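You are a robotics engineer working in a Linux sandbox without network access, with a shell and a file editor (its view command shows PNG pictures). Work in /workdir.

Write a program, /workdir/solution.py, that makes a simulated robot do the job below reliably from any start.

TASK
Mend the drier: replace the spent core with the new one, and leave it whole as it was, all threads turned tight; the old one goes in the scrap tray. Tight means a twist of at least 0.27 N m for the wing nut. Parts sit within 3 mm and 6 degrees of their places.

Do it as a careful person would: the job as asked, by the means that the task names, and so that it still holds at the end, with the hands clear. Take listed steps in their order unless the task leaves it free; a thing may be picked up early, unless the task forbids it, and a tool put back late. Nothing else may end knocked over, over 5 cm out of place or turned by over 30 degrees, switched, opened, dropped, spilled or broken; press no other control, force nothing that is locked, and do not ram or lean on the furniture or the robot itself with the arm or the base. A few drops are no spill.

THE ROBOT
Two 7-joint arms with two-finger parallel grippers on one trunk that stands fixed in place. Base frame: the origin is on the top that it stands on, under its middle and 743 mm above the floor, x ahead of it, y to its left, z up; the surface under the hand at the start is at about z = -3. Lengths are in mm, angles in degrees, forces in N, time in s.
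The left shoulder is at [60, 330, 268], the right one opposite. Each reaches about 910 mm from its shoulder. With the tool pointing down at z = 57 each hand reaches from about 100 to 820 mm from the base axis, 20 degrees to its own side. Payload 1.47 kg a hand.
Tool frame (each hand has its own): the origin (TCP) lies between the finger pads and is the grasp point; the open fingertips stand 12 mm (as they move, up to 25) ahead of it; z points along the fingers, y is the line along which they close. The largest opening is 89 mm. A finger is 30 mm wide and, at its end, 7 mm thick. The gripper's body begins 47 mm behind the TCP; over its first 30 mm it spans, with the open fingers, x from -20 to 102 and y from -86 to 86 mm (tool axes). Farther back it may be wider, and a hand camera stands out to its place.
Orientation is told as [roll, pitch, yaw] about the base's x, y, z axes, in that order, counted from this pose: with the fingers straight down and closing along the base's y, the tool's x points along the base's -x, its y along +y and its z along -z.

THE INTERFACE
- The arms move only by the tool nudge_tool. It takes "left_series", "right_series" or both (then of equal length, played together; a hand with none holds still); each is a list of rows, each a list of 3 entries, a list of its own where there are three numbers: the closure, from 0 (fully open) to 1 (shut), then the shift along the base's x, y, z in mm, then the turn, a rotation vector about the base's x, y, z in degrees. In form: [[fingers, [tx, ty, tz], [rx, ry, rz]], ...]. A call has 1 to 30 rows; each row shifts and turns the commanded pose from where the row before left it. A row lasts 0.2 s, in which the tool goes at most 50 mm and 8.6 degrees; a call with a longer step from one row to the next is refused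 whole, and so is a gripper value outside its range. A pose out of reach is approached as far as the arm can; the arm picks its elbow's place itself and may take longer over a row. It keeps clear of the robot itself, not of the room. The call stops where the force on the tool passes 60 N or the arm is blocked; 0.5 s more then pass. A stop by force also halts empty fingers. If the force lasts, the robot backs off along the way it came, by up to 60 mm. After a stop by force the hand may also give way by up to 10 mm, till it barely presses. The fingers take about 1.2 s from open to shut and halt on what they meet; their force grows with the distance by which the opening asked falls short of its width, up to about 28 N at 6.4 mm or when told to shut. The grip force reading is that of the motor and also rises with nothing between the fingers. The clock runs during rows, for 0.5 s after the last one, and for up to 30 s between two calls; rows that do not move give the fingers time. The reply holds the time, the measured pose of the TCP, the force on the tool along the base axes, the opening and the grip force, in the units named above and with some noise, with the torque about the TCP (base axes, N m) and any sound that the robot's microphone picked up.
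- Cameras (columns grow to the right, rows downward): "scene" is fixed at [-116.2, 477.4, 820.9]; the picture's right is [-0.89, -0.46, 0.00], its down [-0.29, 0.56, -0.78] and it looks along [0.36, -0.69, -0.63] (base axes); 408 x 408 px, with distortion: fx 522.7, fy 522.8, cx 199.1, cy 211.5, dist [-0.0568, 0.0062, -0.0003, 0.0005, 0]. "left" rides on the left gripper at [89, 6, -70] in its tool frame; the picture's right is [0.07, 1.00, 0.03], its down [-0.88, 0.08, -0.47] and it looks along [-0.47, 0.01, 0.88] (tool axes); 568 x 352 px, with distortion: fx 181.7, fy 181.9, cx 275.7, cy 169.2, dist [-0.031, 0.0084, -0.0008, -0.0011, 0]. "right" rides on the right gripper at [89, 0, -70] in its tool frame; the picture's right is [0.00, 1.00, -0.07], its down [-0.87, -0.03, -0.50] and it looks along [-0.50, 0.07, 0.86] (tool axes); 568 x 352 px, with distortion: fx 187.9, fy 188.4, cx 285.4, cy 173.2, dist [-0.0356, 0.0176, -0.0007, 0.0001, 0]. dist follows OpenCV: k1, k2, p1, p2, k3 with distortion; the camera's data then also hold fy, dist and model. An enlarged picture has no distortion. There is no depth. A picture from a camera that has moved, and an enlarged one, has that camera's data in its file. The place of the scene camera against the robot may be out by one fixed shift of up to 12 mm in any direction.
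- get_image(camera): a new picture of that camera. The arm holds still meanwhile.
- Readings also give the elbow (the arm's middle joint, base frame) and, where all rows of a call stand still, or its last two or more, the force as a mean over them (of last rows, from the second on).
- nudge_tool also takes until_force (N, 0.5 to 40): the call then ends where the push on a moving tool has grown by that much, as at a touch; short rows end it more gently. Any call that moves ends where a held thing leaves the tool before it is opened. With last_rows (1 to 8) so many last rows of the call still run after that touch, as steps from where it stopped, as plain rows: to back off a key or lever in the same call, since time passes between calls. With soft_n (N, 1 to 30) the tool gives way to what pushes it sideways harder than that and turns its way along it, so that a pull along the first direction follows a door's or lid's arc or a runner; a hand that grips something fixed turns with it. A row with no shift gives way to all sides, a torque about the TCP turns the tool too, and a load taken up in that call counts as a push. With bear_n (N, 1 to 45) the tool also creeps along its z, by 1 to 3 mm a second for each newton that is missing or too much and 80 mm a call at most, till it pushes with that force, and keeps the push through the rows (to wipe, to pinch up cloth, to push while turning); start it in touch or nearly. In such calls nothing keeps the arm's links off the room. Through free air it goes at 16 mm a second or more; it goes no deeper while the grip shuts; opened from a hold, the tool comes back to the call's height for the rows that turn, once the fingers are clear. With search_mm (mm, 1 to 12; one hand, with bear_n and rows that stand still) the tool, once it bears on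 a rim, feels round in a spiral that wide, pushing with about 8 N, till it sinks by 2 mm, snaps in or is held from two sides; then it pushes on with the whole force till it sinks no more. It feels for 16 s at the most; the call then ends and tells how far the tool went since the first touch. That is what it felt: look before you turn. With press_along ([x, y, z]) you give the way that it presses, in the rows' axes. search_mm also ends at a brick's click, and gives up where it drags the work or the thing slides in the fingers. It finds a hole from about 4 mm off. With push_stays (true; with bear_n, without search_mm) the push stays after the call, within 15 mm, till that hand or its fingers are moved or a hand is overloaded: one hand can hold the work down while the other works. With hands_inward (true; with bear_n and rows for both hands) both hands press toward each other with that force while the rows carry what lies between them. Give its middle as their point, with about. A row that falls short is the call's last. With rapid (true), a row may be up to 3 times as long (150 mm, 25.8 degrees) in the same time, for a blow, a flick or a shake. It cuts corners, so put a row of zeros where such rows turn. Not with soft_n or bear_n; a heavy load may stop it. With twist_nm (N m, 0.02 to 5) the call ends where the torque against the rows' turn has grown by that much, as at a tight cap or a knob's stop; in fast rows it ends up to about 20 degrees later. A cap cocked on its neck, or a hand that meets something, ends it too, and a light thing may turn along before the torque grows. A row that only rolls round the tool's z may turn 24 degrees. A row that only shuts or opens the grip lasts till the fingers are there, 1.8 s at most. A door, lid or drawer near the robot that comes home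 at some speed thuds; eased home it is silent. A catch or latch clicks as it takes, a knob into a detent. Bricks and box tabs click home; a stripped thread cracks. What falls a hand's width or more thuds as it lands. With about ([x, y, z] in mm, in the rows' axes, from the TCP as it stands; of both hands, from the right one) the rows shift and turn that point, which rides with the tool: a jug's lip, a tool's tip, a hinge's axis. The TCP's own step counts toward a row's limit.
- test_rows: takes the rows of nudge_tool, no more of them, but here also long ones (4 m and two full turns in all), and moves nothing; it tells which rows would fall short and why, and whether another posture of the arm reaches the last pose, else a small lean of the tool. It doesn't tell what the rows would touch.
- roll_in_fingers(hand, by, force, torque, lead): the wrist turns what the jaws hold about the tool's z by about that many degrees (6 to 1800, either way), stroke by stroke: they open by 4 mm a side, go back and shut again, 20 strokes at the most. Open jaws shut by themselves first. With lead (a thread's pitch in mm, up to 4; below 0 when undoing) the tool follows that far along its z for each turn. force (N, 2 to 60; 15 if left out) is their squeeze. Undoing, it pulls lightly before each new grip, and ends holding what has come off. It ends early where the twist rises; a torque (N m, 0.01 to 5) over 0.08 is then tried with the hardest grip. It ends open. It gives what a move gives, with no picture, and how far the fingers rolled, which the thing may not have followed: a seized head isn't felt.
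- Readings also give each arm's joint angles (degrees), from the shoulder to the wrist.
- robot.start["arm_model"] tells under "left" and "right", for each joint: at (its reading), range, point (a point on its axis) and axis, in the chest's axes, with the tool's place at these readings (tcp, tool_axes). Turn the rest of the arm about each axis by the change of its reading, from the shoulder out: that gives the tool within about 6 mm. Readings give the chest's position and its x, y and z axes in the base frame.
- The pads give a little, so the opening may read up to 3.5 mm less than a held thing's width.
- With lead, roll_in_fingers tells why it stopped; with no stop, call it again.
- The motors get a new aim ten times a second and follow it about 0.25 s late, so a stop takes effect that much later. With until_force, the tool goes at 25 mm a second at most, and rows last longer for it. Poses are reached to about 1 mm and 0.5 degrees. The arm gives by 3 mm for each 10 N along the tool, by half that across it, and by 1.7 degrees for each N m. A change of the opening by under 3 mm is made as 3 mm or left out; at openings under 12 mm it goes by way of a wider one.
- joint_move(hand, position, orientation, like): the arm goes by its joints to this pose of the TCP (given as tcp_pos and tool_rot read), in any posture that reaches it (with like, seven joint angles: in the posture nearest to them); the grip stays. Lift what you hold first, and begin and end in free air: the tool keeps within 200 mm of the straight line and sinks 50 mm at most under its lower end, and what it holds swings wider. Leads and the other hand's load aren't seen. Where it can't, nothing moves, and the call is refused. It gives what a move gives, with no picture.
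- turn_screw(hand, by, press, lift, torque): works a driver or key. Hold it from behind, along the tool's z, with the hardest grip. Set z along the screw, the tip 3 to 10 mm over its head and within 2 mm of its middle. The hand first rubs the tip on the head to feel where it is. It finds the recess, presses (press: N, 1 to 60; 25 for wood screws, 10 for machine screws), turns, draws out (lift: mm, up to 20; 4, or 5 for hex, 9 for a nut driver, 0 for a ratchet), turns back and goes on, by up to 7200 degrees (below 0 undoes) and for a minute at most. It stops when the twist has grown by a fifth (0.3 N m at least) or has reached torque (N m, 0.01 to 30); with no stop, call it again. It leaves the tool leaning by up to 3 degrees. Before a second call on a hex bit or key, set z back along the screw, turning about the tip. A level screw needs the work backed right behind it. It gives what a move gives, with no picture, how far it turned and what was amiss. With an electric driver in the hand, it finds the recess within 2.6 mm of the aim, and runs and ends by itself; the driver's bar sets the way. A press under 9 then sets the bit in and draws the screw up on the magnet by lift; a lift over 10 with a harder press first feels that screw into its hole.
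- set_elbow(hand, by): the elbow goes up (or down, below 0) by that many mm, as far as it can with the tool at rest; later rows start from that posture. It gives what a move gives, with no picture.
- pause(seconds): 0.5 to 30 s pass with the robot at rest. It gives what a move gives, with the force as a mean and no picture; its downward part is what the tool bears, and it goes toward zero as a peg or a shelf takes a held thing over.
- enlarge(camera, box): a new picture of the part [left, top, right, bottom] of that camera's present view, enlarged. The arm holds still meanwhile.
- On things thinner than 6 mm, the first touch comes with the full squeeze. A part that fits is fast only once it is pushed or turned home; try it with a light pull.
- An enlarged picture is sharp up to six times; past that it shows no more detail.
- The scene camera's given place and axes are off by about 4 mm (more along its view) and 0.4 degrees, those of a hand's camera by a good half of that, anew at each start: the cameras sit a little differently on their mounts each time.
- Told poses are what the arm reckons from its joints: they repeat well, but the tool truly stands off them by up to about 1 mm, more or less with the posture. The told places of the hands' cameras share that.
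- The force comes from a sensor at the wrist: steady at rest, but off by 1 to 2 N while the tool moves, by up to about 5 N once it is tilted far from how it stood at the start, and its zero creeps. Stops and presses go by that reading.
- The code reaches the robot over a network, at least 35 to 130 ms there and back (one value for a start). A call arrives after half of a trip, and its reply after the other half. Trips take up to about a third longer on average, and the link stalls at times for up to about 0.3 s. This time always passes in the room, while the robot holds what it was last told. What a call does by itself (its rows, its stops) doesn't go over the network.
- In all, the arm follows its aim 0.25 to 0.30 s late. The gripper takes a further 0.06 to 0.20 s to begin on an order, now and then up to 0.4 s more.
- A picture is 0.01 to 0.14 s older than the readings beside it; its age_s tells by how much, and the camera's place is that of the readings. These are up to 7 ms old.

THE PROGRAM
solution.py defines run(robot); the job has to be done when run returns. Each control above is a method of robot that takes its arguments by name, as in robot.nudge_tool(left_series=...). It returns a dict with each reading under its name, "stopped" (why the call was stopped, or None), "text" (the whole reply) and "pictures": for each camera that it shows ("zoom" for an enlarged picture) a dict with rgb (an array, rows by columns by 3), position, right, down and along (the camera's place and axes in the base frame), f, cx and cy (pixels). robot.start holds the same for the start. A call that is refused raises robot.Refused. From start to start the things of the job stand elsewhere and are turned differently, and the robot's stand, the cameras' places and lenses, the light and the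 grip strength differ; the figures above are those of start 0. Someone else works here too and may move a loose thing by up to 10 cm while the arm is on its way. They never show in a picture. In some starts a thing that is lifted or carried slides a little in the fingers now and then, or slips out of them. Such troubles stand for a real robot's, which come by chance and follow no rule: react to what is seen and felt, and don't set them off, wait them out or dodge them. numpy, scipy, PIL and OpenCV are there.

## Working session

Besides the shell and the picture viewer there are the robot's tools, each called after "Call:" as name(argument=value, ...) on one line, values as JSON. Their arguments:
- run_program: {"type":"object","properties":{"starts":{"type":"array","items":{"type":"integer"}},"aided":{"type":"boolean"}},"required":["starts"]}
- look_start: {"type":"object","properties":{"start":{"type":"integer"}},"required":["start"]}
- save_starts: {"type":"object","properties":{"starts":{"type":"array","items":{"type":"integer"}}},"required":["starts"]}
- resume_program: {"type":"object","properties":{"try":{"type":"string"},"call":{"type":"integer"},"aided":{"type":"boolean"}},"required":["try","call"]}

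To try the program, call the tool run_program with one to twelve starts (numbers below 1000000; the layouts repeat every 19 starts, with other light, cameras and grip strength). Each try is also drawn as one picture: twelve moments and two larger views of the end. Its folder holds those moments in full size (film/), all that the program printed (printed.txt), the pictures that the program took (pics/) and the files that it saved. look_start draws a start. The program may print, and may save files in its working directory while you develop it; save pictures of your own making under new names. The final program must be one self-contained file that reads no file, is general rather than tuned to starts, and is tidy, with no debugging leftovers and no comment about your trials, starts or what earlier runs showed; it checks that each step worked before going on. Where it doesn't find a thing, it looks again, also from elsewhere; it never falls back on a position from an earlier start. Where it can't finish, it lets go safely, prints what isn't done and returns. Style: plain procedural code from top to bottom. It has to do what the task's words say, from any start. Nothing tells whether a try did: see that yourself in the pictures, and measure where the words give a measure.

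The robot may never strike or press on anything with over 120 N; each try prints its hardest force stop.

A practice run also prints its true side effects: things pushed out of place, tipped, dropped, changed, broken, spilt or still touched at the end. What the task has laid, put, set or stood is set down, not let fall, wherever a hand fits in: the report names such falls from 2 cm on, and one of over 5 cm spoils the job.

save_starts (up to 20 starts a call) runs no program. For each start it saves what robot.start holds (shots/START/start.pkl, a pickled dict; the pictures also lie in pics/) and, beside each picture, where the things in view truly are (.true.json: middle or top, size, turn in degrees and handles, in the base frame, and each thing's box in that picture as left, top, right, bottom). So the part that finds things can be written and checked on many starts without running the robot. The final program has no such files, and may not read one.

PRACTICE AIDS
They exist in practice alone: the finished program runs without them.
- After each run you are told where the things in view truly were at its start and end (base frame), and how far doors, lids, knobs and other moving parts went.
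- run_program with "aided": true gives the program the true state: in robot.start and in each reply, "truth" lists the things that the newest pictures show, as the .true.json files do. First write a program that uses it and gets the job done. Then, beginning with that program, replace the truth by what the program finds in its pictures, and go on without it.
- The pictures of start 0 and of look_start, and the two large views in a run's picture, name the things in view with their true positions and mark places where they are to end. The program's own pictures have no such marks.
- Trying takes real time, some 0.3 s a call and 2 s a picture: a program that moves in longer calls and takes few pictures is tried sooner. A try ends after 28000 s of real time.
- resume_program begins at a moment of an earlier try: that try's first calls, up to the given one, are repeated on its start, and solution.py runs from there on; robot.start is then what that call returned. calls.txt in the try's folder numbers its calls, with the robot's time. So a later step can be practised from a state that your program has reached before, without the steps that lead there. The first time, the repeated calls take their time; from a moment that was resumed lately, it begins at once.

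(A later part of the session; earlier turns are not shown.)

```bash
cd /workdir && ls && wc -l src/*.py && cat mk.sh && cat src/e_handling.py
```

```text
dev
lg.sh
mk.sh
mont.py
old
pics
runs
shots
solution.py
src
start0
  322 src/a_shapes.py
  344 src/b_vision.py
  380 src/c_motion.py
  218 src/d_survey.py
  481 src/e_handling.py
 1745 total
#!/bin/sh
# mk.sh [extra dev files] : builds solution.py
cd /workdir; cat src/*.py "$@" > solution.py; python3 -c "import ast;ast.parse(open('solution.py').read())"; wc -l solution.py


# ---------------------------------------------------------------- taking a part up

def describe_holds():
    """How each part is gripped.

    Standing, it is taken from above: by that width, at those yaws, with the fingertips at that height.
    Lying, it is pinched by its girth, at the height of its waist.
    """
    round_about = range(0, 360, 10)
    work.shell.hold = SimpleNamespace(width=23.6, yaws=(90, 270), tips=FLANGE_TOP + 3.5, girth=71, waist=70)
    work.plate.hold = SimpleNamespace(width=28, yaws=round_about, tips=16.5, girth=51.4, waist=11)
    work.spent.hold = work.fresh.hold = SimpleNamespace(width=53.2, yaws=round_about, tips=57, girth=53.2, waist=50)
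    for nut in work.nuts:
        nut.hold = SimpleNamespace(width=5.4, yaws=(0, 180), tips=15.6, girth=42, waist=18)


def tip_reach(opening):
    return 11.3 + finger_advance(opening)


def grasp_on(thing, yaw, lean=0):
    """The tool's pose in the frame of a part that it holds from above."""
    size = thing.size[0]
    tips = pointing_down(UP * (thing.hold.tips * size + 16 * abs(np.sin(np.radians(lean)))), yaw)
    return tips @ pose(turn=(0, lean, 0)) @ pose(-UP * tip_reach(thing.hold.width * size))


def pinch_on(thing, yaw, lean, aside, cant):
    """The tool's pose and the width for jaws that pinch a part however it lies, that far aside of its waist."""
    tool = pointing_down(apply(sized(thing), UP * thing.hold.waist), yaw)
    tool = tool @ pose(turn=(cant, 0, 0)) @ pose(turn=(0, lean, 0)) @ pose((aside, 0, 0))
    x, y, z = apply(inv(tool) @ sized(thing), thing.shape.cloud).T
    across, well_inside = y[(abs(x) < 17) & (z < 14)], y[(abs(x) < 11) & (abs(z) < 12)]
    if not len(well_inside) or not 3 < np.ptp(across) < min(np.ptp(well_inside) + 3, WIDEST - 8):
        return None, 0
    width = np.ptp(across)
    tool = tool @ pose((0, across.min() + width / 2, 14 - tip_reach(width)))
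    tips = min(apply(tool @ finger, work.finger.corners)[:, 2].min() for finger in finger_poses(width))
    return raised(tool, max(0, max(lowest(thing), work.table) + 0.8 - tips)), width


def righted(thing, grip, width):
    """The most upright attitude in which a part that is held so can be let go on the table, or just over it."""
    hinge = unit(np.cross(UP, grip[2, :3]))
    standing = [(tilt, 0) for tilt in range(0, 21, 4)] + [(0, 6)]
    for tilt, gap in standing + sorted((tilt, 12) for tilt, _ in thing.rests[1:]):
        attitude = pose(turn=tilt * hinge)
        if hand_level(attitude @ inv(grip), width) + gap > lowest(thing, attitude):
            return attitude
    return thing.pose


def pinches(thing, leans=range(-40, 61, 5), asides=(0, -10, 10), cants=(0,)):
    """Ways to pinch a part, first those that let it be set down most upright."""
    ways, lying = [], 20 < tilt_of(thing.pose) < 160
    along = bearing(thing.pose[:3, 2 if lying else 1])
    turns = range(0, 360, 180 if lying and thing.shape.radius > 45 else 30)
    for turn, lean, aside, cant in product(turns, leans, asides, cants):
        tool, width = pinch_on(thing, along + turn, lean, aside, cant)
        if width:
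            left_tilt = tilt_of(righted(thing, inv(tool) @ thing.pose, width))
            askew = turn % 180 > 0 and (lying or thing.period > 1)
            cost = abs(lean) + 4 * left_tilt + 600 * askew + 30 * abs(aside) + 5 * abs(cant)
            ways.append((cost, tool, width, min(width + (10 if aside or cant else 18), WIDEST)))
    return sorted(ways, key=lambda way: way[0])


def grasps(thing):
    """Lists of ways to take a part, each way as (cost, the tool's pose, width, opening).

    It is taken from above if it stands, else by its waist, and in a tight spot by whatever the fingers can get at.
    """
    if tilt_of(thing.pose) < 35:
        width = thing.hold.width * thing.size[0]
        yield [(4 * abs(lean), thing.pose @ grasp_on(thing, yaw, lean), width, width + 18)
               for lean, yaw in product((0, -12, 12, -24, 24), thing.hold.yaws)]
    yield pinches(thing)
    yield pinches(thing, range(-40, 61, 10), np.linspace(-1, 1, 13) * thing.shape.radius, (0, -15, 15, -25, 25))


def holding(width):
    return max(2.0, width - 4.5) < work.opening < width + 3


def take_hold(thing):
    work.held, work.grip = thing, inv(work.tool) @ thing.pose
    work.grip[1, 3] -= middle(thing, work.grip)[1]
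    thing.clues, thing.in_doubt, thing.set_down = [thing.pose], True, False


def best_grasp(thing, ways, goal):
    """The best of the ways that is in reach, with the hand's path to it; if possible it suits the goal too."""
    room, whole_room, options = room_round(thing), room_round(), []
    for cost, tool, width, opening in ways:
        if sum(option[0] < cost for option in options) >= 30:
            break
        cost += wrist_cost(tool) + crowding(room, tool, opening)
        if cost < np.inf and outside(apply(tool, hand_cloud(opening)), [thing]).min() > 1:
            if goal is not None:
                there = goal @ inv(thing.pose) @ tool
                cost += min(wrist_cost(there) + crowding(room, there, opening), 250)
            entry = way_in(whole_room, tool, opening)[-1]
            hover = raised(entry, highest(thing) + 25 - apply(entry, hand_cloud(opening))[:, 2].min())
            options.append((cost, [hover, raised(hover, -15), entry, tool], width, opening))
    return best_in_reach(options, lambda option: route(option[1][0]) + option[1])


def pick(thing, goal=None):
    """Take a part where it was last seen."""
    before, best = thing.pose, next(filter(None, (best_grasp(thing, ways, goal) for ways in grasps(thing))), None)
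    if not best:
        # A part at the table's far edge can only be had with the hand partly past it.
        work.edge[2] += 30 * (past_edge(middle(thing)) > -115)
        raise Mishap("the hand cannot get at the " + thing.name)
    _, way, width, opening = best
    travel(way[0])
    watch_for_moved_things()
    set_jaws(opening)
    # A part may show badly from here: once it has been confirmed in the same place again, it is taken all the same.
    if not still_there(thing) and norm(middle(thing) - thing.unseen_at) > 5:
        thing.unseen_at = middle(thing)
        raise Mishap(f"the {thing.name} is not where it was")
    way = [thing.pose @ inv(before) @ corner for corner in way]
    settle_on(way[1])
    if (feel_to(way[2], 7) or feel_to(way[3], 7)) and norm((way[3] - work.tool)[:3, 3]) > 4:
        raise Mishap(f"something is in the way of the {thing.name}")
    play([jaw_row(0)])
    if not max(2, 0.3 * width) < work.opening < width + 5:
        let_go()
        raise Mishap(f"the fingers have missed the {thing.name}")
    take_hold(thing)


def held_from_above(thing):
    return holding(thing.hold.width * thing.size[0]) and tilt_of(work.grip) > (152 if thing.period == 1 else 174)


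# ---------------------------------------------------------------- setting a part down

def look_in_hand():
    """Measure how the part sits in the fingers, also if it has slid or swung; returns whether it is seen there."""
    thing, view = work.held, view_of(work.held, 8)
    pads, hangs = view.tool @ pose(UP * (tip_reach(work.opening) - 8)), held_from_above(thing)
    slides = np.vstack([np.outer(range(-2, 32), way) for way in (-UP, view.tool[:3, 2])])
    tries, results = [], []
    for swing in range(-30, 31, 3):
        start = pads @ pose(turn=(0, swing, 0)) @ inv(pads) @ view.tool @ work.grip
        scores = likeness(thing, [view], start, slides)
        tries.append((scores.max() + (swing == 0), pose(slides[scores.argmax()]) @ start))
    # Most likely it sits as it was gripped, and it slides more readily than it swings.
    starts = [view.tool @ work.grip] + [start for _, start in best_first(tries)[:3]]
    for thing.pose, odds in zip(starts, (2 if hangs else 1.1, 1.1, 1, 1)):
        share = fit(thing, [view], (2, 0.3, 3, 0.5, 1 if hangs and odds > 1 else 3, 0.5), axes=view.tool)
        results.append((odds * share * (0.05 + likeness(thing, [view], thing.pose)[0]), share, thing.pose))
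    _, share, at = best_first(results)[0]
    if share > 0.35:
        work.grip = inv(view.tool) @ at
    thing.pose = work.tool @ work.grip
    return share > 0.35


def lower_onto(thing, goals, stops, exact):
    """Lower the held part onto the best of the (cost, pose) goals, checking it at these heights above."""
    room, options = room_round(thing), []
    for cost, goal in goals:
        tool = goal @ inv(work.grip)
        tool = raised(tool, np.clip(work.table + 0.1 - hand_level(tool, work.opening + 14), 0, 14))
        options.append((cost + crowding(room, tool, work.opening + 14) + wrist_cost(tool), goal, tool))
    best = best_in_reach(options, lambda option: route(raised(option[2], stops[0]))
                         + [option[2], option[2] @ pose(-80 * UP)])
    if not best:
        raise Mishap("there is no room to set down the " + thing.name)
    goal, force = best[1], 14 if thing is work.shell else 5
    thing.clues.append(goal)
    travel(raised(best[2], stops[0]))
    if not exact:
        watch_for_moved_things()
    for height, lower in zip(stops, stops[1:] + [-8 if exact else -14]):
        if not look_in_hand() and exact:
            raise Mishap(f"the {thing.name} sits badly in the fingers")
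        if exact:
            settle_on(raised(goal, height) @ inv(work.grip))
        if feel_to(raised(work.tool, goal[2, 3] + lower - thing.pose[2, 3]), force, 5 if lower > 0 else 2):
            break
    if exact and thing.pose[2, 3] - goal[2, 3] > 3.5:
        play([row()] * 3, bear_n=force, search_mm=4)
    if thing.pose[2, 3] - goal[2, 3] > (3.5 if exact else 22):
        raise Mishap(f"the {thing.name} does not go into its place")
    work.grip = inv(work.tool) @ raised(thing.pose, goal[2, 3] - thing.pose[2, 3])
    thing.pose, thing.set_down = goal, True


def turned_ways(thing, goals, cost=0.0):
    """The goals, each with its cost and a further one for turning the part that far."""
    return [(cost + norm(turn_of(goal @ inv(thing.pose))) / 10, goal) for goal in goals]


def set_aside(thing):
    """Set the held part on bare table near by, as upright as the hold allows."""
    room, attitude = room_round(thing), righted(thing, work.grip, work.opening)
    need = norm(apply(attitude, thing.shape.corners - thing.shape.centre)[:, :2] - attitude[:2, 3], axis=1).max()
    bare = (room.narrow <= np.float32(work.table)).astype(np.uint8)
    places = table_grid((130, 500), (-260, 300), step=15)
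    space = 2 * cv2.distanceTransform(bare, cv2.DIST_L2, 5)[cells_of(places)] - need
    costs = np.where(space > 14, np.maximum(0, 55 - space), np.inf)
    costs += norm(places[:, :2] - middle(thing)[:2], axis=1) / 4
    costs += np.maximum(0, abs(norm(places[:, :2] - SHOULDER, axis=1) - 410) - 125)
    costs += np.maximum(0, 250 - norm(places[:, :2] - SHOULDER * [1, -1], axis=1))
    goals = []
    for _ in range(16):
        cost, place = costs.min(), places[costs.argmin()]
        ways = [resting(thing, yawed(yaw) @ attitude, place, work.table) for yaw in range(0, 360, 20)]
        goals += turned_ways(thing, ways, cost)
        costs[norm(places - place, axis=1) < 50] = np.inf
    if tilt_of(attitude) > 35:
        # It will have to be pinched once more, and the hand needs room for that.
        laid = SimpleNamespace(**{**vars(thing), "pose": goals[0][1]})
        for _, tool, _, opening in pinches(laid)[:1]:
            pinch = inv(laid.pose) @ tool
            goals = [(cost + min(crowding(room, goal @ pinch, opening), 400), goal) for cost, goal in goals]
    lower_onto(thing, goals, [22], False)
    let_go()


def move_aside(thing):
    pick(thing)
    set_aside(thing)


def scrap(core):
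    pick(core)
    if not held_from_above(core):
        return set_aside(core)
    goals = []
    for spot in box([0, -22, 22], [0, -22, 22], [0]):
        floor = pose(np.r_[apply(work.tray.pose, spot)[:2], work.table + 4])
        goals += turned_ways(core, [floor @ yawed(yaw) for yaw in range(0, 360, 20)], norm(spot))
    lower_onto(core, goals, [45], False)
    let_go()


def home_of(part):
    """Where a part of the drier belongs."""
    if part is work.plate:
        return raised(pose((work.fresh.pose - seat())[:3, 3]) @ seat(), (CORE_LENGTH - PEG_LENGTH) * part.size[0])
    return seat()


def fit_in(part):
    """Put a part in its place on the drier; plate and shell go back the way round that they were, if they can."""
    home = home_of(part)
    pick(part, None if part is work.fresh else home)
    if not held_from_above(part):
        return set_aside(part)
    turned = [home @ yawed(yaw) for yaw in range(0, 360, 15)]
    if part is work.fresh:
        lower_onto(part, turned_ways(part, turned), [30], True)
    elif part is work.plate:
        lower_onto(part, [(0, home)] + turned_ways(part, turned, 100), [20], True)
    else:
        lower_onto(part, [(0, home), (1000, home @ yawed(180))], [132, 28], True)
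    let_go()


# ---------------------------------------------------------------- the wing nuts

def over_nut(nut, yaw):
    return pointing_down(nut.pose[:3, 3] + grasp_on(nut, 0)[:3, 3], yaw)


def plan_strokes(nut):
    """The freest sweep of the hand round a nut, as the yaw at its clockwise end and its angle."""
    room, options = room_round(nut), []
    costs = {yaw: crowding(room, over_nut(nut, yaw), PAST_WINGS) for yaw in range(0, 360, 15)}
    for yaw, stroke in product(costs, (180, 90)):
        wrist = wrist_at(over_nut(nut, yaw))
        if -155 < wrist < 160 - stroke:
            cost = 15 * np.mean([costs[(yaw + turn) % 360] for turn in range(-15, stroke + 16, 15)])
            options.append((cost + abs(wrist + stroke / 2) - 20 * stroke, yaw, stroke))
    best = best_in_reach(options, lambda option: route(over_nut(nut, option[1] - 12))
                         + [over_nut(nut, option[1] + option[2] + 12)])
    if not best:
        raise Trouble("there is no room to turn a wing nut")
    return best[1:]


def straddle(nut):
    """Bring the open fingers down beside the wings; returns the angle of a stroke and how far into it the hand is."""
    yaw = bearing(nut.pose[:3, 0])
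    nut.pose = pose(np.r_[(nut.pose[:2, 3] + seat(0, nut.side)[:2, 3]) / 2, nut.pose[2, 3]], UP * yaw)
    start, stroke = plan_strokes(nut)
    into = (yaw - 2 * nut.snug - start) % stroke
    tool = over_nut(nut, start + into)
    set_jaws(PAST_WINGS)
    travel(raised(tool, 16))
    settle_on(raised(tool, 16))
    if feel_to(tool, 7):
        raise Mishap("something is in the way of a wing nut")
    nut.in_doubt = True
    return stroke, into


def regrip(nut, turn):
    """Open past the wings, turn the hand back and take the wings again, by their faces or by their tips."""
    if turn:
        play([jaw_row(PAST_WINGS)])
        play(spin_rows(turn))
        error = over_nut(nut, 0)[:3, 3] - work.tool[:3, 3]
        if abs(error).max() > 0.8:
            play([row(error)])
    play([jaw_row(0)])
    if not (holding(nut.hold.width * nut.size[0]) or holding(nut.hold.girth * nut.size[0])):
        let_go()
        raise Mishap("the fingers have missed a wing nut")


def take_nut_off(nut):
    """Turn a nut up its rod till it follows a light pull, and set it aside."""
    lead, top = PITCH * nut.size[0] / 360, seat(ROD_TOP)[2, 3]
    nut.snug = nut.tight = False
    stroke, into = straddle(nut)
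    angle, back = stroke - into, 0
    for _ in range(int(((top - nut.pose[2, 3]) / lead + 1440) / stroke)):
        regrip(nut, back)
        rise = np.clip(top - 0.5 - nut.pose[2, 3], 0, angle * lead)
        if play(spin_rows(angle, rise)):
            break
        nut.pose, angle, back = raised(nut.pose, rise) @ yawed(angle), stroke, -stroke
        if nut.pose[2, 3] > top - 1.2:
            take_hold(nut)
            if not feel_to(raised(work.tool, 9), 4.5):
                return set_aside(nut)
            work.held, nut.pose = None, nut.clues[0]
    let_go()
    raise Mishap("a wing nut does not come off")


def put_nut_on(nut):
    """Set a nut on the tip of its rod and give it most of a turn."""
    pick(nut)
    if not held_from_above(nut):
        return set_aside(nut)
    goals = [seat(ROD_TOP - 1.5, nut.side) @ yawed(yaw) for yaw in range(0, 360, 10)]
    lower_onto(nut, [(-wrist_at(goal @ inv(work.grip)), goal) for goal in goals], [12], True)
    for angle in range(int(work.wrist) + 160, 30, -30):
        shares = np.linspace(0, 1, 13)[1:]
        corners = [raised(nut.pose, -share * angle / 330) @ yawed(-share * angle) @ inv(work.grip) for share in shares]
        if in_reach(corners):
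            play(rows_through(corners), twist_nm=0.15)
            break
    let_go()


def turn_tight(last):
    """Turn on in small steps, to that angle of the wrist at most; returns whether the twist stays high enough."""
    twists = [0.0, work.twist]
    while min(twists[-2:]) < TIGHT and twists[-1] < TIGHT + 0.12:
        if work.wrist <= last:
            return False
        play([row(turn=-UP * np.clip(9 * (TIGHT + 0.1 - max(twists[-2:])), 1, 3))])
        twists.append(work.twist)
    return True


def tighten_nut(nut):
    """Run a nut down its rod till it is snug, then turn it tight."""
    lead, seated = PITCH * nut.size[0] / 360, seat(FLANGE_TOP)[2, 3]
    stroke, into = straddle(nut)
    last = work.wrist - into
    for count in range(int(((nut.pose[2, 3] - seated) / lead + 1440) / stroke)):
        regrip(nut, stroke if count else 0)
        gap, wrist = nut.pose[2, 3] - seated, work.wrist
        sink = np.clip(min(gap, (wrist - last) * lead), 0, None)
        if wrist > last and (gap > 2 or not nut.snug):
            nut.snug = bool(play(spin_rows(last - wrist, -sink, 23 if gap > 1.8 else 6.1), twist_nm=0.12))
        nut.tight = nut.snug and turn_tight(last)
        nut.pose = raised(nut.pose, -sink) @ yawed(work.wrist - wrist)
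        if nut.tight:
            return let_go()
    let_go()
    raise Mishap("a wing nut does not get tight")


# ---------------------------------------------------------------- the job

def stands_at(thing, goal, slack=2.8):
    return norm(thing.pose[:3, 3] - goal[:3, 3]) < slack and tilt_of(thing.pose) < 5


def threaded(nut):
    offset = nut.pose[:3, 3] - seat(FLANGE_TOP, nut.side)[:3, 3]
    return norm(offset[:2]) < 2.5 and -3 < offset[2] < 13 and tilt_of(nut.pose) < 10


def in_tray(part):
    return abs(apply(inv(sized(work.tray)), middle(part))[:2]).max() < 66 and middle(part)[2] < work.table + 52


def stands_aside(part):
    """Whether a part stands upright on the table, off the drier and the tray."""
    return tilt_of(part.pose) < 15 and part.pose[2, 3] < work.table + 10 and not in_tray(part)


def steps_left():
    """What is still to do as the things lie now, in its order; each step is (words, action, part)."""
    stack = [work.fresh, work.plate, work.shell]
    while stack and stack[0].set_down and stands_at(stack[0], home_of(stack[0])):
        stack.pop(0)
    steps = []
    for nut in work.nuts:
        jammed = nut.tight and not stands_at(nut, seat(FLANGE_TOP, nut.side))
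        if threaded(nut) and (stack or jammed):
            steps.append(("take a wing nut off", take_nut_off, nut))
        elif stack and not stands_aside(nut):
            steps.append(("set a wing nut aside", move_aside, nut))
    steps += [(f"set the {part.name} aside", move_aside, part) for part in stack[:0:-1] if not stands_aside(part)]
    if not in_tray(work.spent):
        steps.append(("put the spent core in the scrap tray", scrap, work.spent))
    steps += [(f"put the {part.name} in its place", fit_in, part) for part in stack]
    for nut in work.nuts:
        if stack or not threaded(nut):
            steps.append(("put a wing nut on", put_nut_on, nut))
        if stack or not nut.tight:
            steps.append(("tighten a wing nut", tighten_nut, nut))
    return steps


def work_through():
    """Do one step after another, and see after each how the things lie."""
    mishaps = 0
    for _ in range(50):
        try:
            if work.held:
                set_aside(work.held)
            take_stock()
            steps = steps_left()
            work.to_do = [words for words, _, _ in steps]
            if not steps:
                return
            _, action, part = steps[0]
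            action(part)
        except (Mishap, work.robot.Refused) as reason:
            print(f"Mishap: {reason}.")
            doubt_all()
            mishaps += 1
            if mishaps > 14:
                break
    raise Trouble("the job does not get on")


def clear_hand():
    """Set down whatever is held, open the hand and take it up."""
    with suppress(Mishap, work.robot.Refused):
        if work.held:
            set_aside(work.held)
    try:
        if work.held:
            feel_to(raised(work.tool, work.table - lowest(work.held) - 10), 14 if work.held is work.shell else 5, 2)
        let_go()
        withdraw()
    except (Mishap, work.robot.Refused) as reason:
        print(f"The hand may not be clear: {reason}.")


def run(robot):
    set_up(robot)
    work.to_do = ["the whole job"]
    try:
        park_right_arm()
        survey()
        work_through()
        # The second nut draws the shell down further, so the first one is tried again, and all is looked at once more.
        work.nuts[0].tight = False
        doubt_all()
        work_through()
        print("The drier is mended.")
    except (Trouble, Mishap, robot.Refused) as reason:
        print(f"Stopped: {reason}. Not done: {'; '.join(work.to_do)}.")
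    clear_hand()
```

```bash
cd /workdir && cat src/d_survey.py
```

```text
# ---------------------------------------------------------------- finding the things

def set_up(robot):
    work.robot, work.held, work.closure, work.things, work.hand_clouds = robot, None, 0.0, [], {}
    note(robot.start)
    picture = robot.start["pictures"]["left"]
    work.lens, work.told_mount = lens_of(picture), inv(work.tool) @ camera_pose(picture)
    work.mount, work.gain, work.table, work.edge = work.told_mount, 1, -5.0, np.array([1, 0, 560])
    work.finger, work.ball = finger_shape(), unit(surface(box([-1, 1], [-1, 1], [-1, 1]), 0.3))
    work.base = make_thing("drier's base", base_shape(), GREEN)
    work.tray = make_thing("scrap tray", tray_shape(), RED)
    work.leaflet = make_thing("leaflet", leaflet_shape(), period=360)
    work.shell = make_thing("shell", shell_shape(), GREEN, [(90, roll) for roll in (-20, -10, 0, 10, 20)])
    work.plate = make_thing("spring plate", plate_shape(), STEEL, [(30, 0), (119, 0), (180, 0)], 1)
    core, nut = core_shape(), nut_shape()
    work.spent = make_thing("spent core", core, BROWN, [(90, 0)], 1)
    work.fresh = make_thing("new core", core, CREAM, [(90, 0)], 1)
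    work.nuts = [make_thing("wing nut", nut, BRASS, [(113, 0), (90, -18), (90, 18), (180, 0)]) for _ in range(2)]
    work.trunk = make_thing("robot", trunk_shape())
    work.trunk.pose = pose()
    describe_holds()


def seat(height=0.0, side=0):
    """A pose on the drier's axis, or on that of one of its rods."""
    return work.base.pose @ pose(work.base.size * (side * ROD_SPREAD, 0, height))


def find_on_table(thing, views, sizes, stretches, count, floor=0.0):
    """Search the whole table for an upright thing of uncertain size; returns the share of its edges that fit."""
    spots, tries, results = table_grid((-220, 821), (-570, 471), floor), [], [(0, 0, None, thing.size)]
    for size in sizes:
        thing.size = np.ones(3) * size
        tries += [(score, at, thing.size) for score, at in sweep(thing, views, [(0, 0)], spots, count)]
    for _, thing.pose, thing.size in best_first(tries)[:5]:
        share = fit_with_size(thing, views, stretches)
        results.append((share * likeness(thing, views, thing.pose)[0], share, thing.pose, thing.size))
    _, share, thing.pose, thing.size = best_first(results)[0]
    return share


def measure_drier():
    """From all round the drier, fit its place and size together with the camera's seat on the hand."""
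    shell, base = work.shell, work.base
    base.pose, base.size = shell.pose, shell.size
    centre = seat(110)[:3, 3]
    views = look_round(centre + 100 * UP, lambda: [wide_view(), close_view(centre, 85)])
    if not views:
        raise Trouble("the drier is out of reach")
    set_jaws(26)
    views.append(close_view(apply(work.tool, 12 * UP), 26))
    start, size = shell.pose, shell.size

    def place(numbers):
        work.mount = work.told_mount @ pose(numbers[:3], numbers[3:6])
        shell.size = base.size = size + numbers[6] / 100
        shell.pose = start @ pose(numbers[7:10], UP * numbers[10])
        base.pose = shell.pose @ pose((*numbers[11:13], 0), UP * numbers[13])

    pairs = [(view, thing) for view in views for thing in [shell, base] + view.fingers]
    spreads = [3, 3, 3, 0.3, 0.3, 0.3, 5, 10, 10, 10, 5, 0.1, 0.1, 0.05]
    if adjust(pairs, place, spreads, (14, 12, 10, 8, 8, 6, 5, 4, 3, 2.5, 2)) < 0.55:
        raise Trouble("the drier does not look as it should")
    work.table = seat(-SEAT_HEIGHT)[2, 3]
    for part in [work.plate, work.spent, work.fresh] + work.nuts:
        part.size = shell.size
    work.spent.pose, work.plate.pose = seat(), seat(CORE_LENGTH - PEG_LENGTH)
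    for nut, side in zip(work.nuts, (-1, 1)):
        nut.pose, nut.side, nut.snug, nut.tight = seat(FLANGE_TOP, side), side, False, False
        identify(nut, views[1::2], spun(nut, nut.pose), 2, (0, 3, 6, 9))
    return views[:-1:2]


def grey_of(views):
    """The table's colour, which is the commonest tint in the upper half of the views."""
    pixels = np.vstack([view.image[:len(view.image) // 2:3, ::3].reshape(-1, 3) for view in views]) + 1
    for spread in (0.12, 0.06, 0.04):
        tints = pixels / pixels.mean(1, keepdims=True)
        offsets = norm(tints - np.median(tints, axis=0), axis=1)
        pixels = pixels[offsets <= max(spread, np.median(offsets))]
    return pixels.mean(0, dtype=float).astype(np.float32)


def measure_far_edge(views):
    """Find the line ahead of the robot at which the table's grey ends."""
    places, lines = table_grid((400, 900), (-300, 500), step=10), []
    grey = votes_at(places, views, [colour_map(view, GREY) - 0.6 for view in views], others())
    for angle, offset in product(np.radians(range(-12, 13)), range(500, 860, 5)):
        line = np.array([np.cos(angle), np.sin(angle), offset])
        short = offset - places[:, :2] @ line[:2]
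        lines.append((grey @ (np.sign(short) * np.exp(-abs(short) / 80)), line))
    work.edge = best_first(lines)[0][1]


def survey():
    """Look round from one station after another till drier, tray and new core are found."""
    views = []
    for station in STATIONS:
        more = look_round(station)
        if not more:
            continue
        if not views:
            # Enlarged pictures have a colour cast of their own.
            work.grey, work.gain = grey_of(more), grey_of(more[-1:]) / grey_of([close_view(work.tool[:3, 3], np.inf)])
        views += more
        if work.base.pose is None:
            if find_on_table(work.shell, views, (0.9, 0.98), [[1, 1, 1]], 4, 0.94 * SEAT_HEIGHT) < 0.45:
                work.shell.pose = None
                continue
            views += measure_drier()
        for thing, sizes, stretches, count, least in (
                (work.leaflet, (0.94, 0.98, 1.02, 1.06), [[1, 1, 1]], 16, 0.4),
                (work.tray, [(0.92, 0.92, 1), (0.92, 1.04, 1), (1.04, 1.04, 1)], np.eye(3), 3, 0.5),
                (work.fresh, [work.base.size], [[0, 0, 0]], 250, 0.6)):
            if find_on_table(thing, views, sizes, stretches, count) < least:
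                thing.pose = None
        if work.tray.pose is not None and work.fresh.pose is not None:
            return measure_far_edge(views)
    missing = [thing.name for thing in (work.base, work.tray, work.fresh) if thing.pose is None]
    raise Trouble("cannot find the " + " nor the ".join(missing))


def still_there(thing):
    """With one picture, confirm and refine the place of a part whose height is known."""
    before, view = thing.pose, view_of(thing)
    thing.pose = search(thing, [view], [before], 4)[0][1]
    share = fit(thing, [view], (5, 5, 0.05, 0.03, 0.03, 5))
    there = share * likeness(thing, [view], thing.pose)[0] > SURE
    thing.pose = nearest_twin(thing, thing.pose, before) if there else before
    return there


def confirm(thing):
    """Look at a thing closely where it should be; returns whether it stands or lies there."""
    thing.pose = raised(thing.pose, max(0, work.table - lowest(thing)))
    views, expected = views_from_above(thing), spun(thing, thing.pose)
    fallen = rest_poses(thing, thing.rests, middle(thing), lowest(thing))
    thing.in_doubt = not (identify(thing, views, expected, 10, (-4, 0, 4)) > 2 * SURE
                          or identify(thing, views, expected + fallen, 24, (-5, 0, 5)))
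    thing.shade = np.nan if thing.in_doubt else shade_of(thing, views)
    return not thing.in_doubt


def supports(thing):
    """Spots that a part may have come to rest on: the table and the top faces of the other things."""
    table = table_grid((-40, 850), (-480, 480))
    spots = [table[past_edge(table) < -35]]
    for other in others(thing, work.leaflet, work.trunk):
        cloud = apply(sized(other), other.shape.cloud)
        spots.append(cloud[(outside(cloud - UP, [other]) < -0.3) & (outside(cloud + 3 * UP, [other]) > 1)])
    return np.vstack(spots)


def hunt(thing, station):
    """Search for a lost thing from high above one place; returns whether it was found."""
    views = look_round(station, lambda: [close_view(np.r_[station[:2], work.table], 190)])
    if not views:
        return False
    swept = sweep(thing, views, thing.rests, supports(thing), 25)
    traces = [spun(thing, raised(at, work.table - lowest(thing, at))) for at in thing.clues]
    guesses = best_first(swept + [search(thing, views, starts, 15, range(0, 190, 10))[0] for starts in traces])
    doubtful = []
    for _, thing.pose in guesses[:1] + swept[:1] + guesses[1:]:
        new = all(norm(middle(thing) - middle(thing, at)) > 25 for at, _ in doubtful)
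        views = views_from_above(thing, 25, HIGH) if len(doubtful) < 4 and new and plausible(thing) else []
        if views:
            doubtful.append((thing.pose, views))
            starts = rest_poses(thing, thing.rests, middle(thing), lowest(thing))
            if identify(thing, views, starts, 8 + thing.shape.radius / 3, (-8, 0, 8)) and confirm(thing):
                return True
    for thing.pose, views in doubtful:
        starts = any_poses(thing, middle(thing))
        if identify(thing, views, starts, 8 + thing.shape.radius / 2.5, (-16, -8, 0, 8, 16, 24)) and confirm(thing):
            return True
    return False


def to_be_seen(thing):
    """Whether a thing's place is in doubt, and it is not hidden under the shell or the spring plate."""
    covered = thing.pose is not None and thing is not work.tray and any(
        lid.pose is not None and norm((middle(lid) - middle(thing))[:2]) < 20 and highest(lid) > highest(thing)
        for lid in (work.shell, work.plate))
    return thing.in_doubt and not covered


def find(things):
    """Look for those things that are lost, first round the places where they were last, then all over the table."""
    for station, thing in product([None] + STATIONS, things):
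        if to_be_seen(thing):
            before, thing.pose = thing.pose, None
            if before is not None:
                thing.clues = [before]
            near = np.clip(np.mean([clue[:2, 3] for clue in thing.clues], axis=0), (170, -160), (450, 160))
            if not hunt(thing, station or (*near, HIGH)):
                thing.pose = before
    for thing in filter(to_be_seen, things):
        raise Trouble("cannot find the " + thing.name)


def take_stock():
    """Look at each thing whose place is in doubt, the tall shell first; then search for those that are not there."""
    ease_arm()
    for things in [work.shell], [work.tray, work.fresh, work.spent, work.plate] + work.nuts:
        for thing in things:
            if thing.pose is not None and to_be_seen(thing):
                confirm(thing)
        find(things)
    # The cores have the same shape; the darker one is the spent one.
    if work.spent.shade > 1.15 * work.fresh.shade:
        work.spent.pose, work.fresh.pose = work.fresh.pose, work.spent.pose
        raise Mishap("one core was taken for the other")


def doubt_all():
    for thing in work.things:
        thing.in_doubt = True
```

```bash
cd /workdir && cat src/b_vision.py
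```

```text
# ---------------------------------------------------------------- seeing

def camera_pose(picture):
    matrix = pose(picture["position"])
    matrix[:3, :3] = Rotation.from_matrix(np.c_[picture["right"], picture["down"], picture["along"]]).as_matrix()
    return matrix


def lens_of(picture):
    return SimpleNamespace(focal=np.array([picture["f"], picture.get("fy", picture["f"])]),
                           centre=np.array([picture["cx"], picture["cy"]]),
                           dist=picture.get("dist"), size=np.array(picture["rgb"].shape[1::-1]))


def project(lens, points):
    """Pixels of points that are given in the camera's frame."""
    flat = points[..., :2] / np.maximum(points[..., 2:], 5)
    if lens.dist is not None:
        k1, k2, p1, p2, k3 = lens.dist
        r2 = np.minimum((flat ** 2).sum(-1, keepdims=True), 4.5)
        flat = flat * (1 + r2 * (k1 + r2 * (k2 + r2 * k3)) + 2 * flat @ [[p2], [p1]]) + r2 * [p2, p1]
    return lens.centre + lens.focal * flat


def in_picture(lens, pixels):
    return ((pixels > 3) & (pixels < lens.size - 4)).all(-1)


def make_view(picture, opening, gain=1):
    """A picture with the tool's pose, the fingers in it and the pixels that the hand leaves free."""
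    tool = camera_pose(picture) @ inv(work.told_mount)
    view = SimpleNamespace(tool=tool, lens=lens_of(picture), maps={},
                           image=cv2.GaussianBlur(np.float32(gain * picture["rgb"]), (0, 0), 0.8),
                           free=np.ones(picture["rgb"].shape[:2], np.uint8))
    view.fingers = [SimpleNamespace(shape=work.finger, size=np.ones(3), pose=tool @ at) for at in finger_poses(opening)]
    for solid in hand_solids(opening)[:9]:
        pixels = project(view.lens, apply(inv(work.mount), solid)).astype(np.int32)
        cv2.fillConvexPoly(view.free, cv2.convexHull(pixels), 0)
    return view


def to_camera(view):
    return inv(view.tool @ work.mount)


def outline(shape, eye):
    """Numbers of the edge samples that show from the eye, which is given in the shape's frame."""
    rays = eye - shape.points
    left, right = (rays * shape.left).sum(1) > 0, (rays * shape.right).sum(1) > 0
    chosen = np.flatnonzero((left != right) | (shape.sharp & left))
    return chosen[~hidden(shape.hulls, shape.points[chosen], eye)]


def in_sight(view, points, things):
    """Which points of the room are in the picture and not behind one of the things."""
    eye = (view.tool @ work.mount)[:3, 3]
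    seen = in_picture(view.lens, project(view.lens, apply(to_camera(view), points)))
    for thing in things:
        off_ray = norm(np.cross(unit(points - eye), middle(thing) - eye), axis=1)
        near = np.flatnonzero(seen & (off_ray < thing.shape.radius * thing.size.max()))
        if len(near):
            back = inv(sized(thing))
            seen[near] = ~hidden(thing.shape.hulls, apply(back, points[near]), apply(back, eye))
    return seen


def edge_pixels(view, matrix, points, tangents):
    """Pixels of edge samples and the edges' normals in the picture."""
    pixels = project(view.lens, apply(matrix, points))
    along = unit(project(view.lens, apply(matrix, points + 0.05 * tangents)) - pixels)
    return pixels, along[:, ::-1] * [-1, 1]


def match_edges(view, thing, reach):
    """For each visible edge sample, the likeliest edge of the picture within reach pixels."""
    shape, matrix = thing.shape, to_camera(view) @ sized(thing)
    chosen = outline(shape, inv(matrix)[:3, 3])
    in_front = [other for other in others() + view.fingers if other is not thing]
    chosen = chosen[in_sight(view, apply(sized(thing), shape.points[chosen]), in_front)]
    if len(chosen) < 5:
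        return None
    pixels, normals = edge_pixels(view, matrix, shape.points[chosen], shape.tangents[chosen])
    offsets = np.arange(-reach - 1, reach + 1.1, 0.5)
    profile = 0
    for aside in (-3, -1.5, 0, 1.5, 3):
        grid = (pixels + aside * normals[:, ::-1] * [-1, 1])[:, None] + normals[:, None] * offsets[:, None]
        profile += cv2.remap(view.image, np.float32(grid), None, cv2.INTER_LINEAR, borderMode=cv2.BORDER_REPLICATE)
    slope = norm(profile[:, 2:] - profile[:, :-2], axis=2) / 5
    before, here, after, offsets = slope[:, :-2], slope[:, 1:-1], slope[:, 2:], offsets[2:-2]
    peak = (here > before) & (here >= after)
    best = np.arange(len(chosen)), (peak * here / (here + 10) * np.exp(-(offsets / reach) ** 2)).argmax(1)
    fraction = 0.25 * (before - after)[best] / np.minimum((before - 2 * here + after)[best], -1e-6)
    found = pixels + normals * (offsets[best[1]] + np.clip(fraction, -0.25, 0.25))[:, None]
    return SimpleNamespace(view=view, thing=thing, points=shape.points[chosen], normals=normals, found=found,
                           weights=shape.weights[chosen], trust=(peak * here ** 2 / (here ** 2 + 25))[best])


def misses(matches):
    return np.concatenate([
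        ((project(m.view.lens, apply(to_camera(m.view) @ sized(m.thing), m.points)) - m.found) * m.normals).sum(1)
        for m in matches])


def adjust(pairs, place, spreads, reaches):
    """Bring things onto the edges in views, given as pairs; returns the share of the edges that fit.

    place(numbers) sets the poses; the numbers are expected at zero, give or take their spreads.
    """
    numbers, prior = np.zeros(len(spreads)), np.diag(8 / np.square(spreads))
    for reach in reaches:
        place(numbers)
        matches = [match for match in (match_edges(view, thing, reach) for view, thing in pairs) if match]
        if not matches:
            return 0.0
        weights = np.concatenate([match.weights for match in matches])
        trust = np.concatenate([match.trust for match in matches])
        miss, rates = misses(matches), []
        for nudge in 1e-3 * np.eye(len(numbers)):
            place(numbers + nudge)
            rates.append((misses(matches) - miss) / 1e-3)
        rates, step = np.array(rates), 0 * numbers
        for _ in range(6):
            pull = rates * weights * trust / (1 + ((miss + step @ rates) * 3 / reach) ** 2) ** 2
            step = -np.linalg.solve(pull @ rates.T + prior, pull @ miss + prior @ numbers)
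        numbers += step
    place(numbers)
    return weights[(abs(miss + step @ rates) < 1.3) & (trust > 0.25)].sum() / (weights.sum() + 5)


def fit(thing, views, spreads=(10, 10, 10, 10, 10, 10), reaches=(8, 6, 4, 3, 2.5), axes=np.eye(4)):
    """Refine a thing's pose; spreads are for shifts along the axes and for turns round them."""
    pivot = axes.copy()
    pivot[:3, 3] = middle(thing)
    start = inv(pivot) @ thing.pose

    def place(numbers):
        thing.pose = pivot @ pose(numbers[:3], numbers[3:]) @ start

    return adjust([(view, thing) for view in views], place, spreads, reaches)


def fit_with_size(thing, views, stretches, reaches=(10, 8, 6, 4, 3, 2.5)):
    """Refine place, yaw and size of a thing on the table; each stretch is a way in which it may grow."""
    start, size = thing.pose, thing.size

    def place(numbers):
        thing.pose = start @ pose(numbers[:3], UP * numbers[3])
        thing.size = size + numbers[4:] @ np.array(stretches) / 100

    return adjust([(view, thing) for view in views], place, [20, 20, 1.5, 10] + [5] * len(stretches), reaches)


def edge_maps(view, shrink):
    """For eight directions, how well an edge runs that way near each pixel of the shrunk picture."""
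    if shrink not in view.maps:
        image = cv2.resize(view.image, None, fx=1 / shrink, fy=1 / shrink, interpolation=cv2.INTER_AREA)
        slope = (cv2.Sobel(image, -1, 1, 0) + 1j * cv2.Sobel(image, -1, 0, 1)) / 8
        doubled = (slope ** 2).sum(2) / ((abs(slope) ** 2).sum(2) + 12)
        maps = np.array([np.maximum((doubled * np.exp(-0.25j * np.pi * k)).real, 0) ** 2 for k in range(8)], np.float32)
        view.maps[shrink] = np.array([cv2.GaussianBlur(one, (0, 0), 0.8) for one in maps - maps.mean(0)])
    return view.maps[shrink]


def colour_map(view, colour):
    """How much each pixel looks like the colour, the table counting as grey."""
    if colour not in view.maps:
        hue, saturation, value = cv2.split(cv2.cvtColor(view.image / work.grey, cv2.COLOR_RGB2HSV))
        like = np.clip(3 - 2 * abs(wrapped(hue - colour[0])) / colour[1], 0, 1) * (value > 0.15)
        like *= np.clip(2 * saturation / colour[2] - 0.7, 0, 1) * np.clip(1 + 8 * (colour[3] - saturation), 0, 1)
        view.maps[colour] = cv2.GaussianBlur(like, (0, 0), 1)
    return view.maps[colour]


def shade_of(thing, views):
    """How bright a thing is in the views."""
    cloud, values = apply(sized(thing), thing.shape.cloud), []
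    for view in views:
        seen = cloud[in_sight(view, cloud, others() + view.fingers)]
        column, line = project(view.lens, apply(to_camera(view), seen)).astype(int).T
        values += list(view.image[line, column, 1])
    return np.median(values) if values else np.nan


def sketch(shape, eye):
    """A few edge samples that stand for the outline as seen from about there."""
    key = (*(7 * unit(eye - shape.centre)).round(), round(3 * np.log(norm(eye - shape.centre))))
    if key not in shape.outlines:
        chosen = outline(shape, eye)
        lengths = np.cumsum(np.r_[0, shape.weights[chosen]])
        picks = np.searchsorted(lengths, (np.arange(64) + 0.5) / 64 * lengths[-1]) - 1
        shape.outlines[key] = chosen[picks] if len(chosen) else chosen
    return shape.outlines[key]


def likeness(thing, views, at, shifts=np.zeros((1, 3)), grain=1.5):
    """How well edges and colour bear out the thing at a pose under each shift; grain is the slack in mm."""
    shape, edges, colours, seen = thing.shape, 0, 0, np.full(len(shifts), 24.0)
    for view in views:
        matrix = to_camera(view) @ sized(thing, at)
        away = apply(matrix, shape.centre)[2]
        if away < 40:
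            continue
        chosen = sketch(shape, inv(matrix)[:3, 3])
        points, inward = shape.points[chosen], -unit(shape.left[chosen] + shape.right[chosen])
        pixels, normals = edge_pixels(view, matrix, points, shape.tangents[chosen])
        inward = project(view.lens, apply(matrix, points + 2 * inward)) - pixels
        way = (np.arctan2(normals[:, 1], normals[:, 0]) * 8 / np.pi).round().astype(int) % 8
        pixels = project(view.lens, apply(matrix, points) + (shifts @ to_camera(view)[:3, :3].T)[:, None])
        inside = in_picture(view.lens, pixels)
        column, line = np.clip(pixels + 0.5 + inward, 0, view.lens.size - 1).astype(int).transpose(2, 0, 1)
        inside &= view.free[line, column] > 0
        colours += (colour_map(view, thing.colour)[line, column] * inside).sum(1)
        shrink = int(np.clip(round(grain * view.lens.focal[0] / away / 2.5), 1, 8))
        maps = edge_maps(view, shrink)
        last = np.array(maps.shape[:0:-1]) - 1
        column, line = np.clip((pixels + 0.5) / shrink, 0, last).astype(int).transpose(2, 0, 1)
        edges += (maps[way, line, column] * inside).sum(1)
        seen += np.where(inside.any(1), 0.7 * inside.sum(1) + 0.3 * len(chosen), 0)
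    return edges / seen * (0.15 + np.minimum(1.3 * colours / seen, 0.85))


def search(thing, views, starts, span, rises=(0,)):
    """Shift each start pose level by up to span and up by the rises; returns (likeness, pose), the best first."""
    grain = max(2.0, thing.shape.radius / 16)
    steps = grain * np.arange(-np.ceil(span / grain), np.ceil(span / grain) + 1)
    shifts, found = box(steps, steps, rises), []
    for start in starts:
        scores = likeness(thing, views, start, shifts, grain)
        found.append((scores.max(), pose(shifts[scores.argmax()]) @ start))
    return best_first(found)


def best_first(entries):
    return sorted(entries, key=lambda entry: -entry[0])


def spun(thing, at):
    """The thing turned round its own axis into each pose that looks different."""
    return [at @ yawed(yaw) for yaw in range(0, thing.period, 10)]


def nearest_twin(thing, at, other):
    """Of the poses that look the same, the one that is turned least from the other pose."""
    return at @ yawed(thing.period * round(turn_of(inv(at) @ other)[2] / thing.period))


def resting(thing, turn, place, floor):
    """The pose of a thing that is turned so and lies with its middle over the place."""
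    at = pose(np.r_[place[:2] - middle(thing, turn)[:2], 0]) @ turn
    return raised(at, floor - lowest(thing, at))


def rest_poses(thing, rests, place, floor):
    """The thing in each of the rests and at each yaw that looks different."""
    poses = []
    for tilt, roll in rests:
        turn, period = pose(turn=(tilt, 0, 0)) @ yawed(roll), 360 if tilt % 180 else thing.period
        poses += [resting(thing, yawed(yaw) @ turn, place, floor) for yaw in range(0, period, 10)]
    return poses


def any_poses(thing, place):
    """The thing turned in all ways, with its middle at the place."""
    turns = [yawed(yaw) @ pose(turn=(tilt, 0, 0)) @ yawed(roll)
             for tilt in range(10, 180, 16)
             for yaw in np.arange(0, 360, 16 / np.sin(np.radians(tilt)))
             for roll in range(0, thing.period, 18)]
    return [pose(place - middle(thing, turn)) @ turn for turn in turns]


def table_grid(xs, ys, height=0.0, step=8):
    return box(np.arange(*xs, step), np.arange(*ys, step), [work.table + height])


def outside(places, things):
    """How far each place lies at least outside all the things."""
    return np.min([distance(thing.shape.hulls, apply(inv(sized(thing)), places)) for thing in things]
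                  + [np.full(len(places), np.inf)], axis=0)


def votes_at(places, views, maps, things):
    """The mean of the views' maps at each place that the things leave in sight."""
    votes, seen = 0, 0.5
    for view, values in zip(views, maps):
        pixels = project(view.lens, apply(to_camera(view), places))
        column, line = np.clip(pixels, 0, view.lens.size - 1).astype(int).T
        sight = in_sight(view, places, things) & (view.free[line, column] > 0)
        votes, seen = votes + sight * values[line, column], seen + sight
    return votes / seen


def likely_spots(thing, views, spots, height, count):
    """Those of the spots over which, at that height, the views show most of the thing's colour."""
    spots, maps = spots[outside(spots + height * UP, others(thing)) > min(0.4 * height, 15)], []
    for view in views:
        like = colour_map(view, thing.colour)
        if thing.colour in (STEEL, GREY):
            like = like * edge_maps(view, 1).max(0)
        blur = 0.25 * thing.shape.radius * view.lens.focal[0] / (view.tool[2, 3] + 70 - work.table - height)
        maps.append(np.sqrt(cv2.GaussianBlur(like * view.free, (0, 0), blur)))
    votes, chosen = votes_at(spots + height * UP, views, maps, others(thing)), []
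    while len(chosen) < count and votes.max() > 0.1:
        chosen.append(spots[votes.argmax()])
        votes[norm(spots - chosen[-1], axis=1) < 15 + 0.4 * thing.shape.radius] = 0
    return chosen


def sweep(thing, views, rests, spots, count):
    """Search the spots for a thing that rests on them; returns (likeness, pose) for those with most of its colour."""
    height = np.mean([middle(thing, at)[2] for at in rest_poses(thing, rests, np.zeros(3), 0)])
    return [search(thing, views, rest_poses(thing, rests, spot, spot[2]), 12 + 0.25 * thing.shape.radius)[0]
            for spot in likely_spots(thing, views, spots, height, count)]


def plausible(thing):
    """Whether a thing lies above the table, and not inside a fixture, a core, the tray's walls or its own twin."""
    cloud = apply(sized(thing), thing.shape.cloud)
    fixtures = [fixture for fixture in (work.base, work.leaflet, work.trunk) if fixture.pose is not None]
    cores = [core for core in (work.spent, work.fresh) if core is not thing and not core.in_doubt]
    walls = [apply(sized(other), other.shape.cloud) for other in others(thing) if other is work.tray]
    return (lowest(thing) > work.table - 8
            and outside(cloud, fixtures).min() > -8 and outside(cloud, cores).min() > -PEG_LENGTH - 5
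            and all(outside(wall, [thing]).min() > -8 for wall in walls)
            and all(norm(middle(twin) - middle(thing)) > 14 for twin in others(thing) if twin.shape is thing.shape))


def identify(thing, views, starts, span, rises=(0,)):
    """Fit a thing from the likeliest of the start poses; returns how well the views bear it out, or zero."""
    before, size, tried = thing.pose, thing.size, []
    results = [(SURE, before, size)]
    for _, start in search(thing, views, starts, span, rises)[:max(4, len(starts) // 4)]:
        turns = [norm(turn_of(inv(other) @ nearest_twin(thing, start, other))) for other in tried]
        if len(tried) < 8 and min(turns + [180]) > 15:
            tried.append(start)
            thing.pose, thing.size = start, size
            if thing is work.tray:
                thing.pose = raised(start, work.table - lowest(thing))
            share = fit_with_size(thing, views, np.eye(3)) if thing is work.tray else fit(thing, views)
            score = share * likeness(thing, views, thing.pose)[0] * plausible(thing)
            results.append((score, nearest_twin(thing, thing.pose, before), thing.size))
    score, thing.pose, thing.size = best_first(results)[0]
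    return score if score > SURE else 0.0
```

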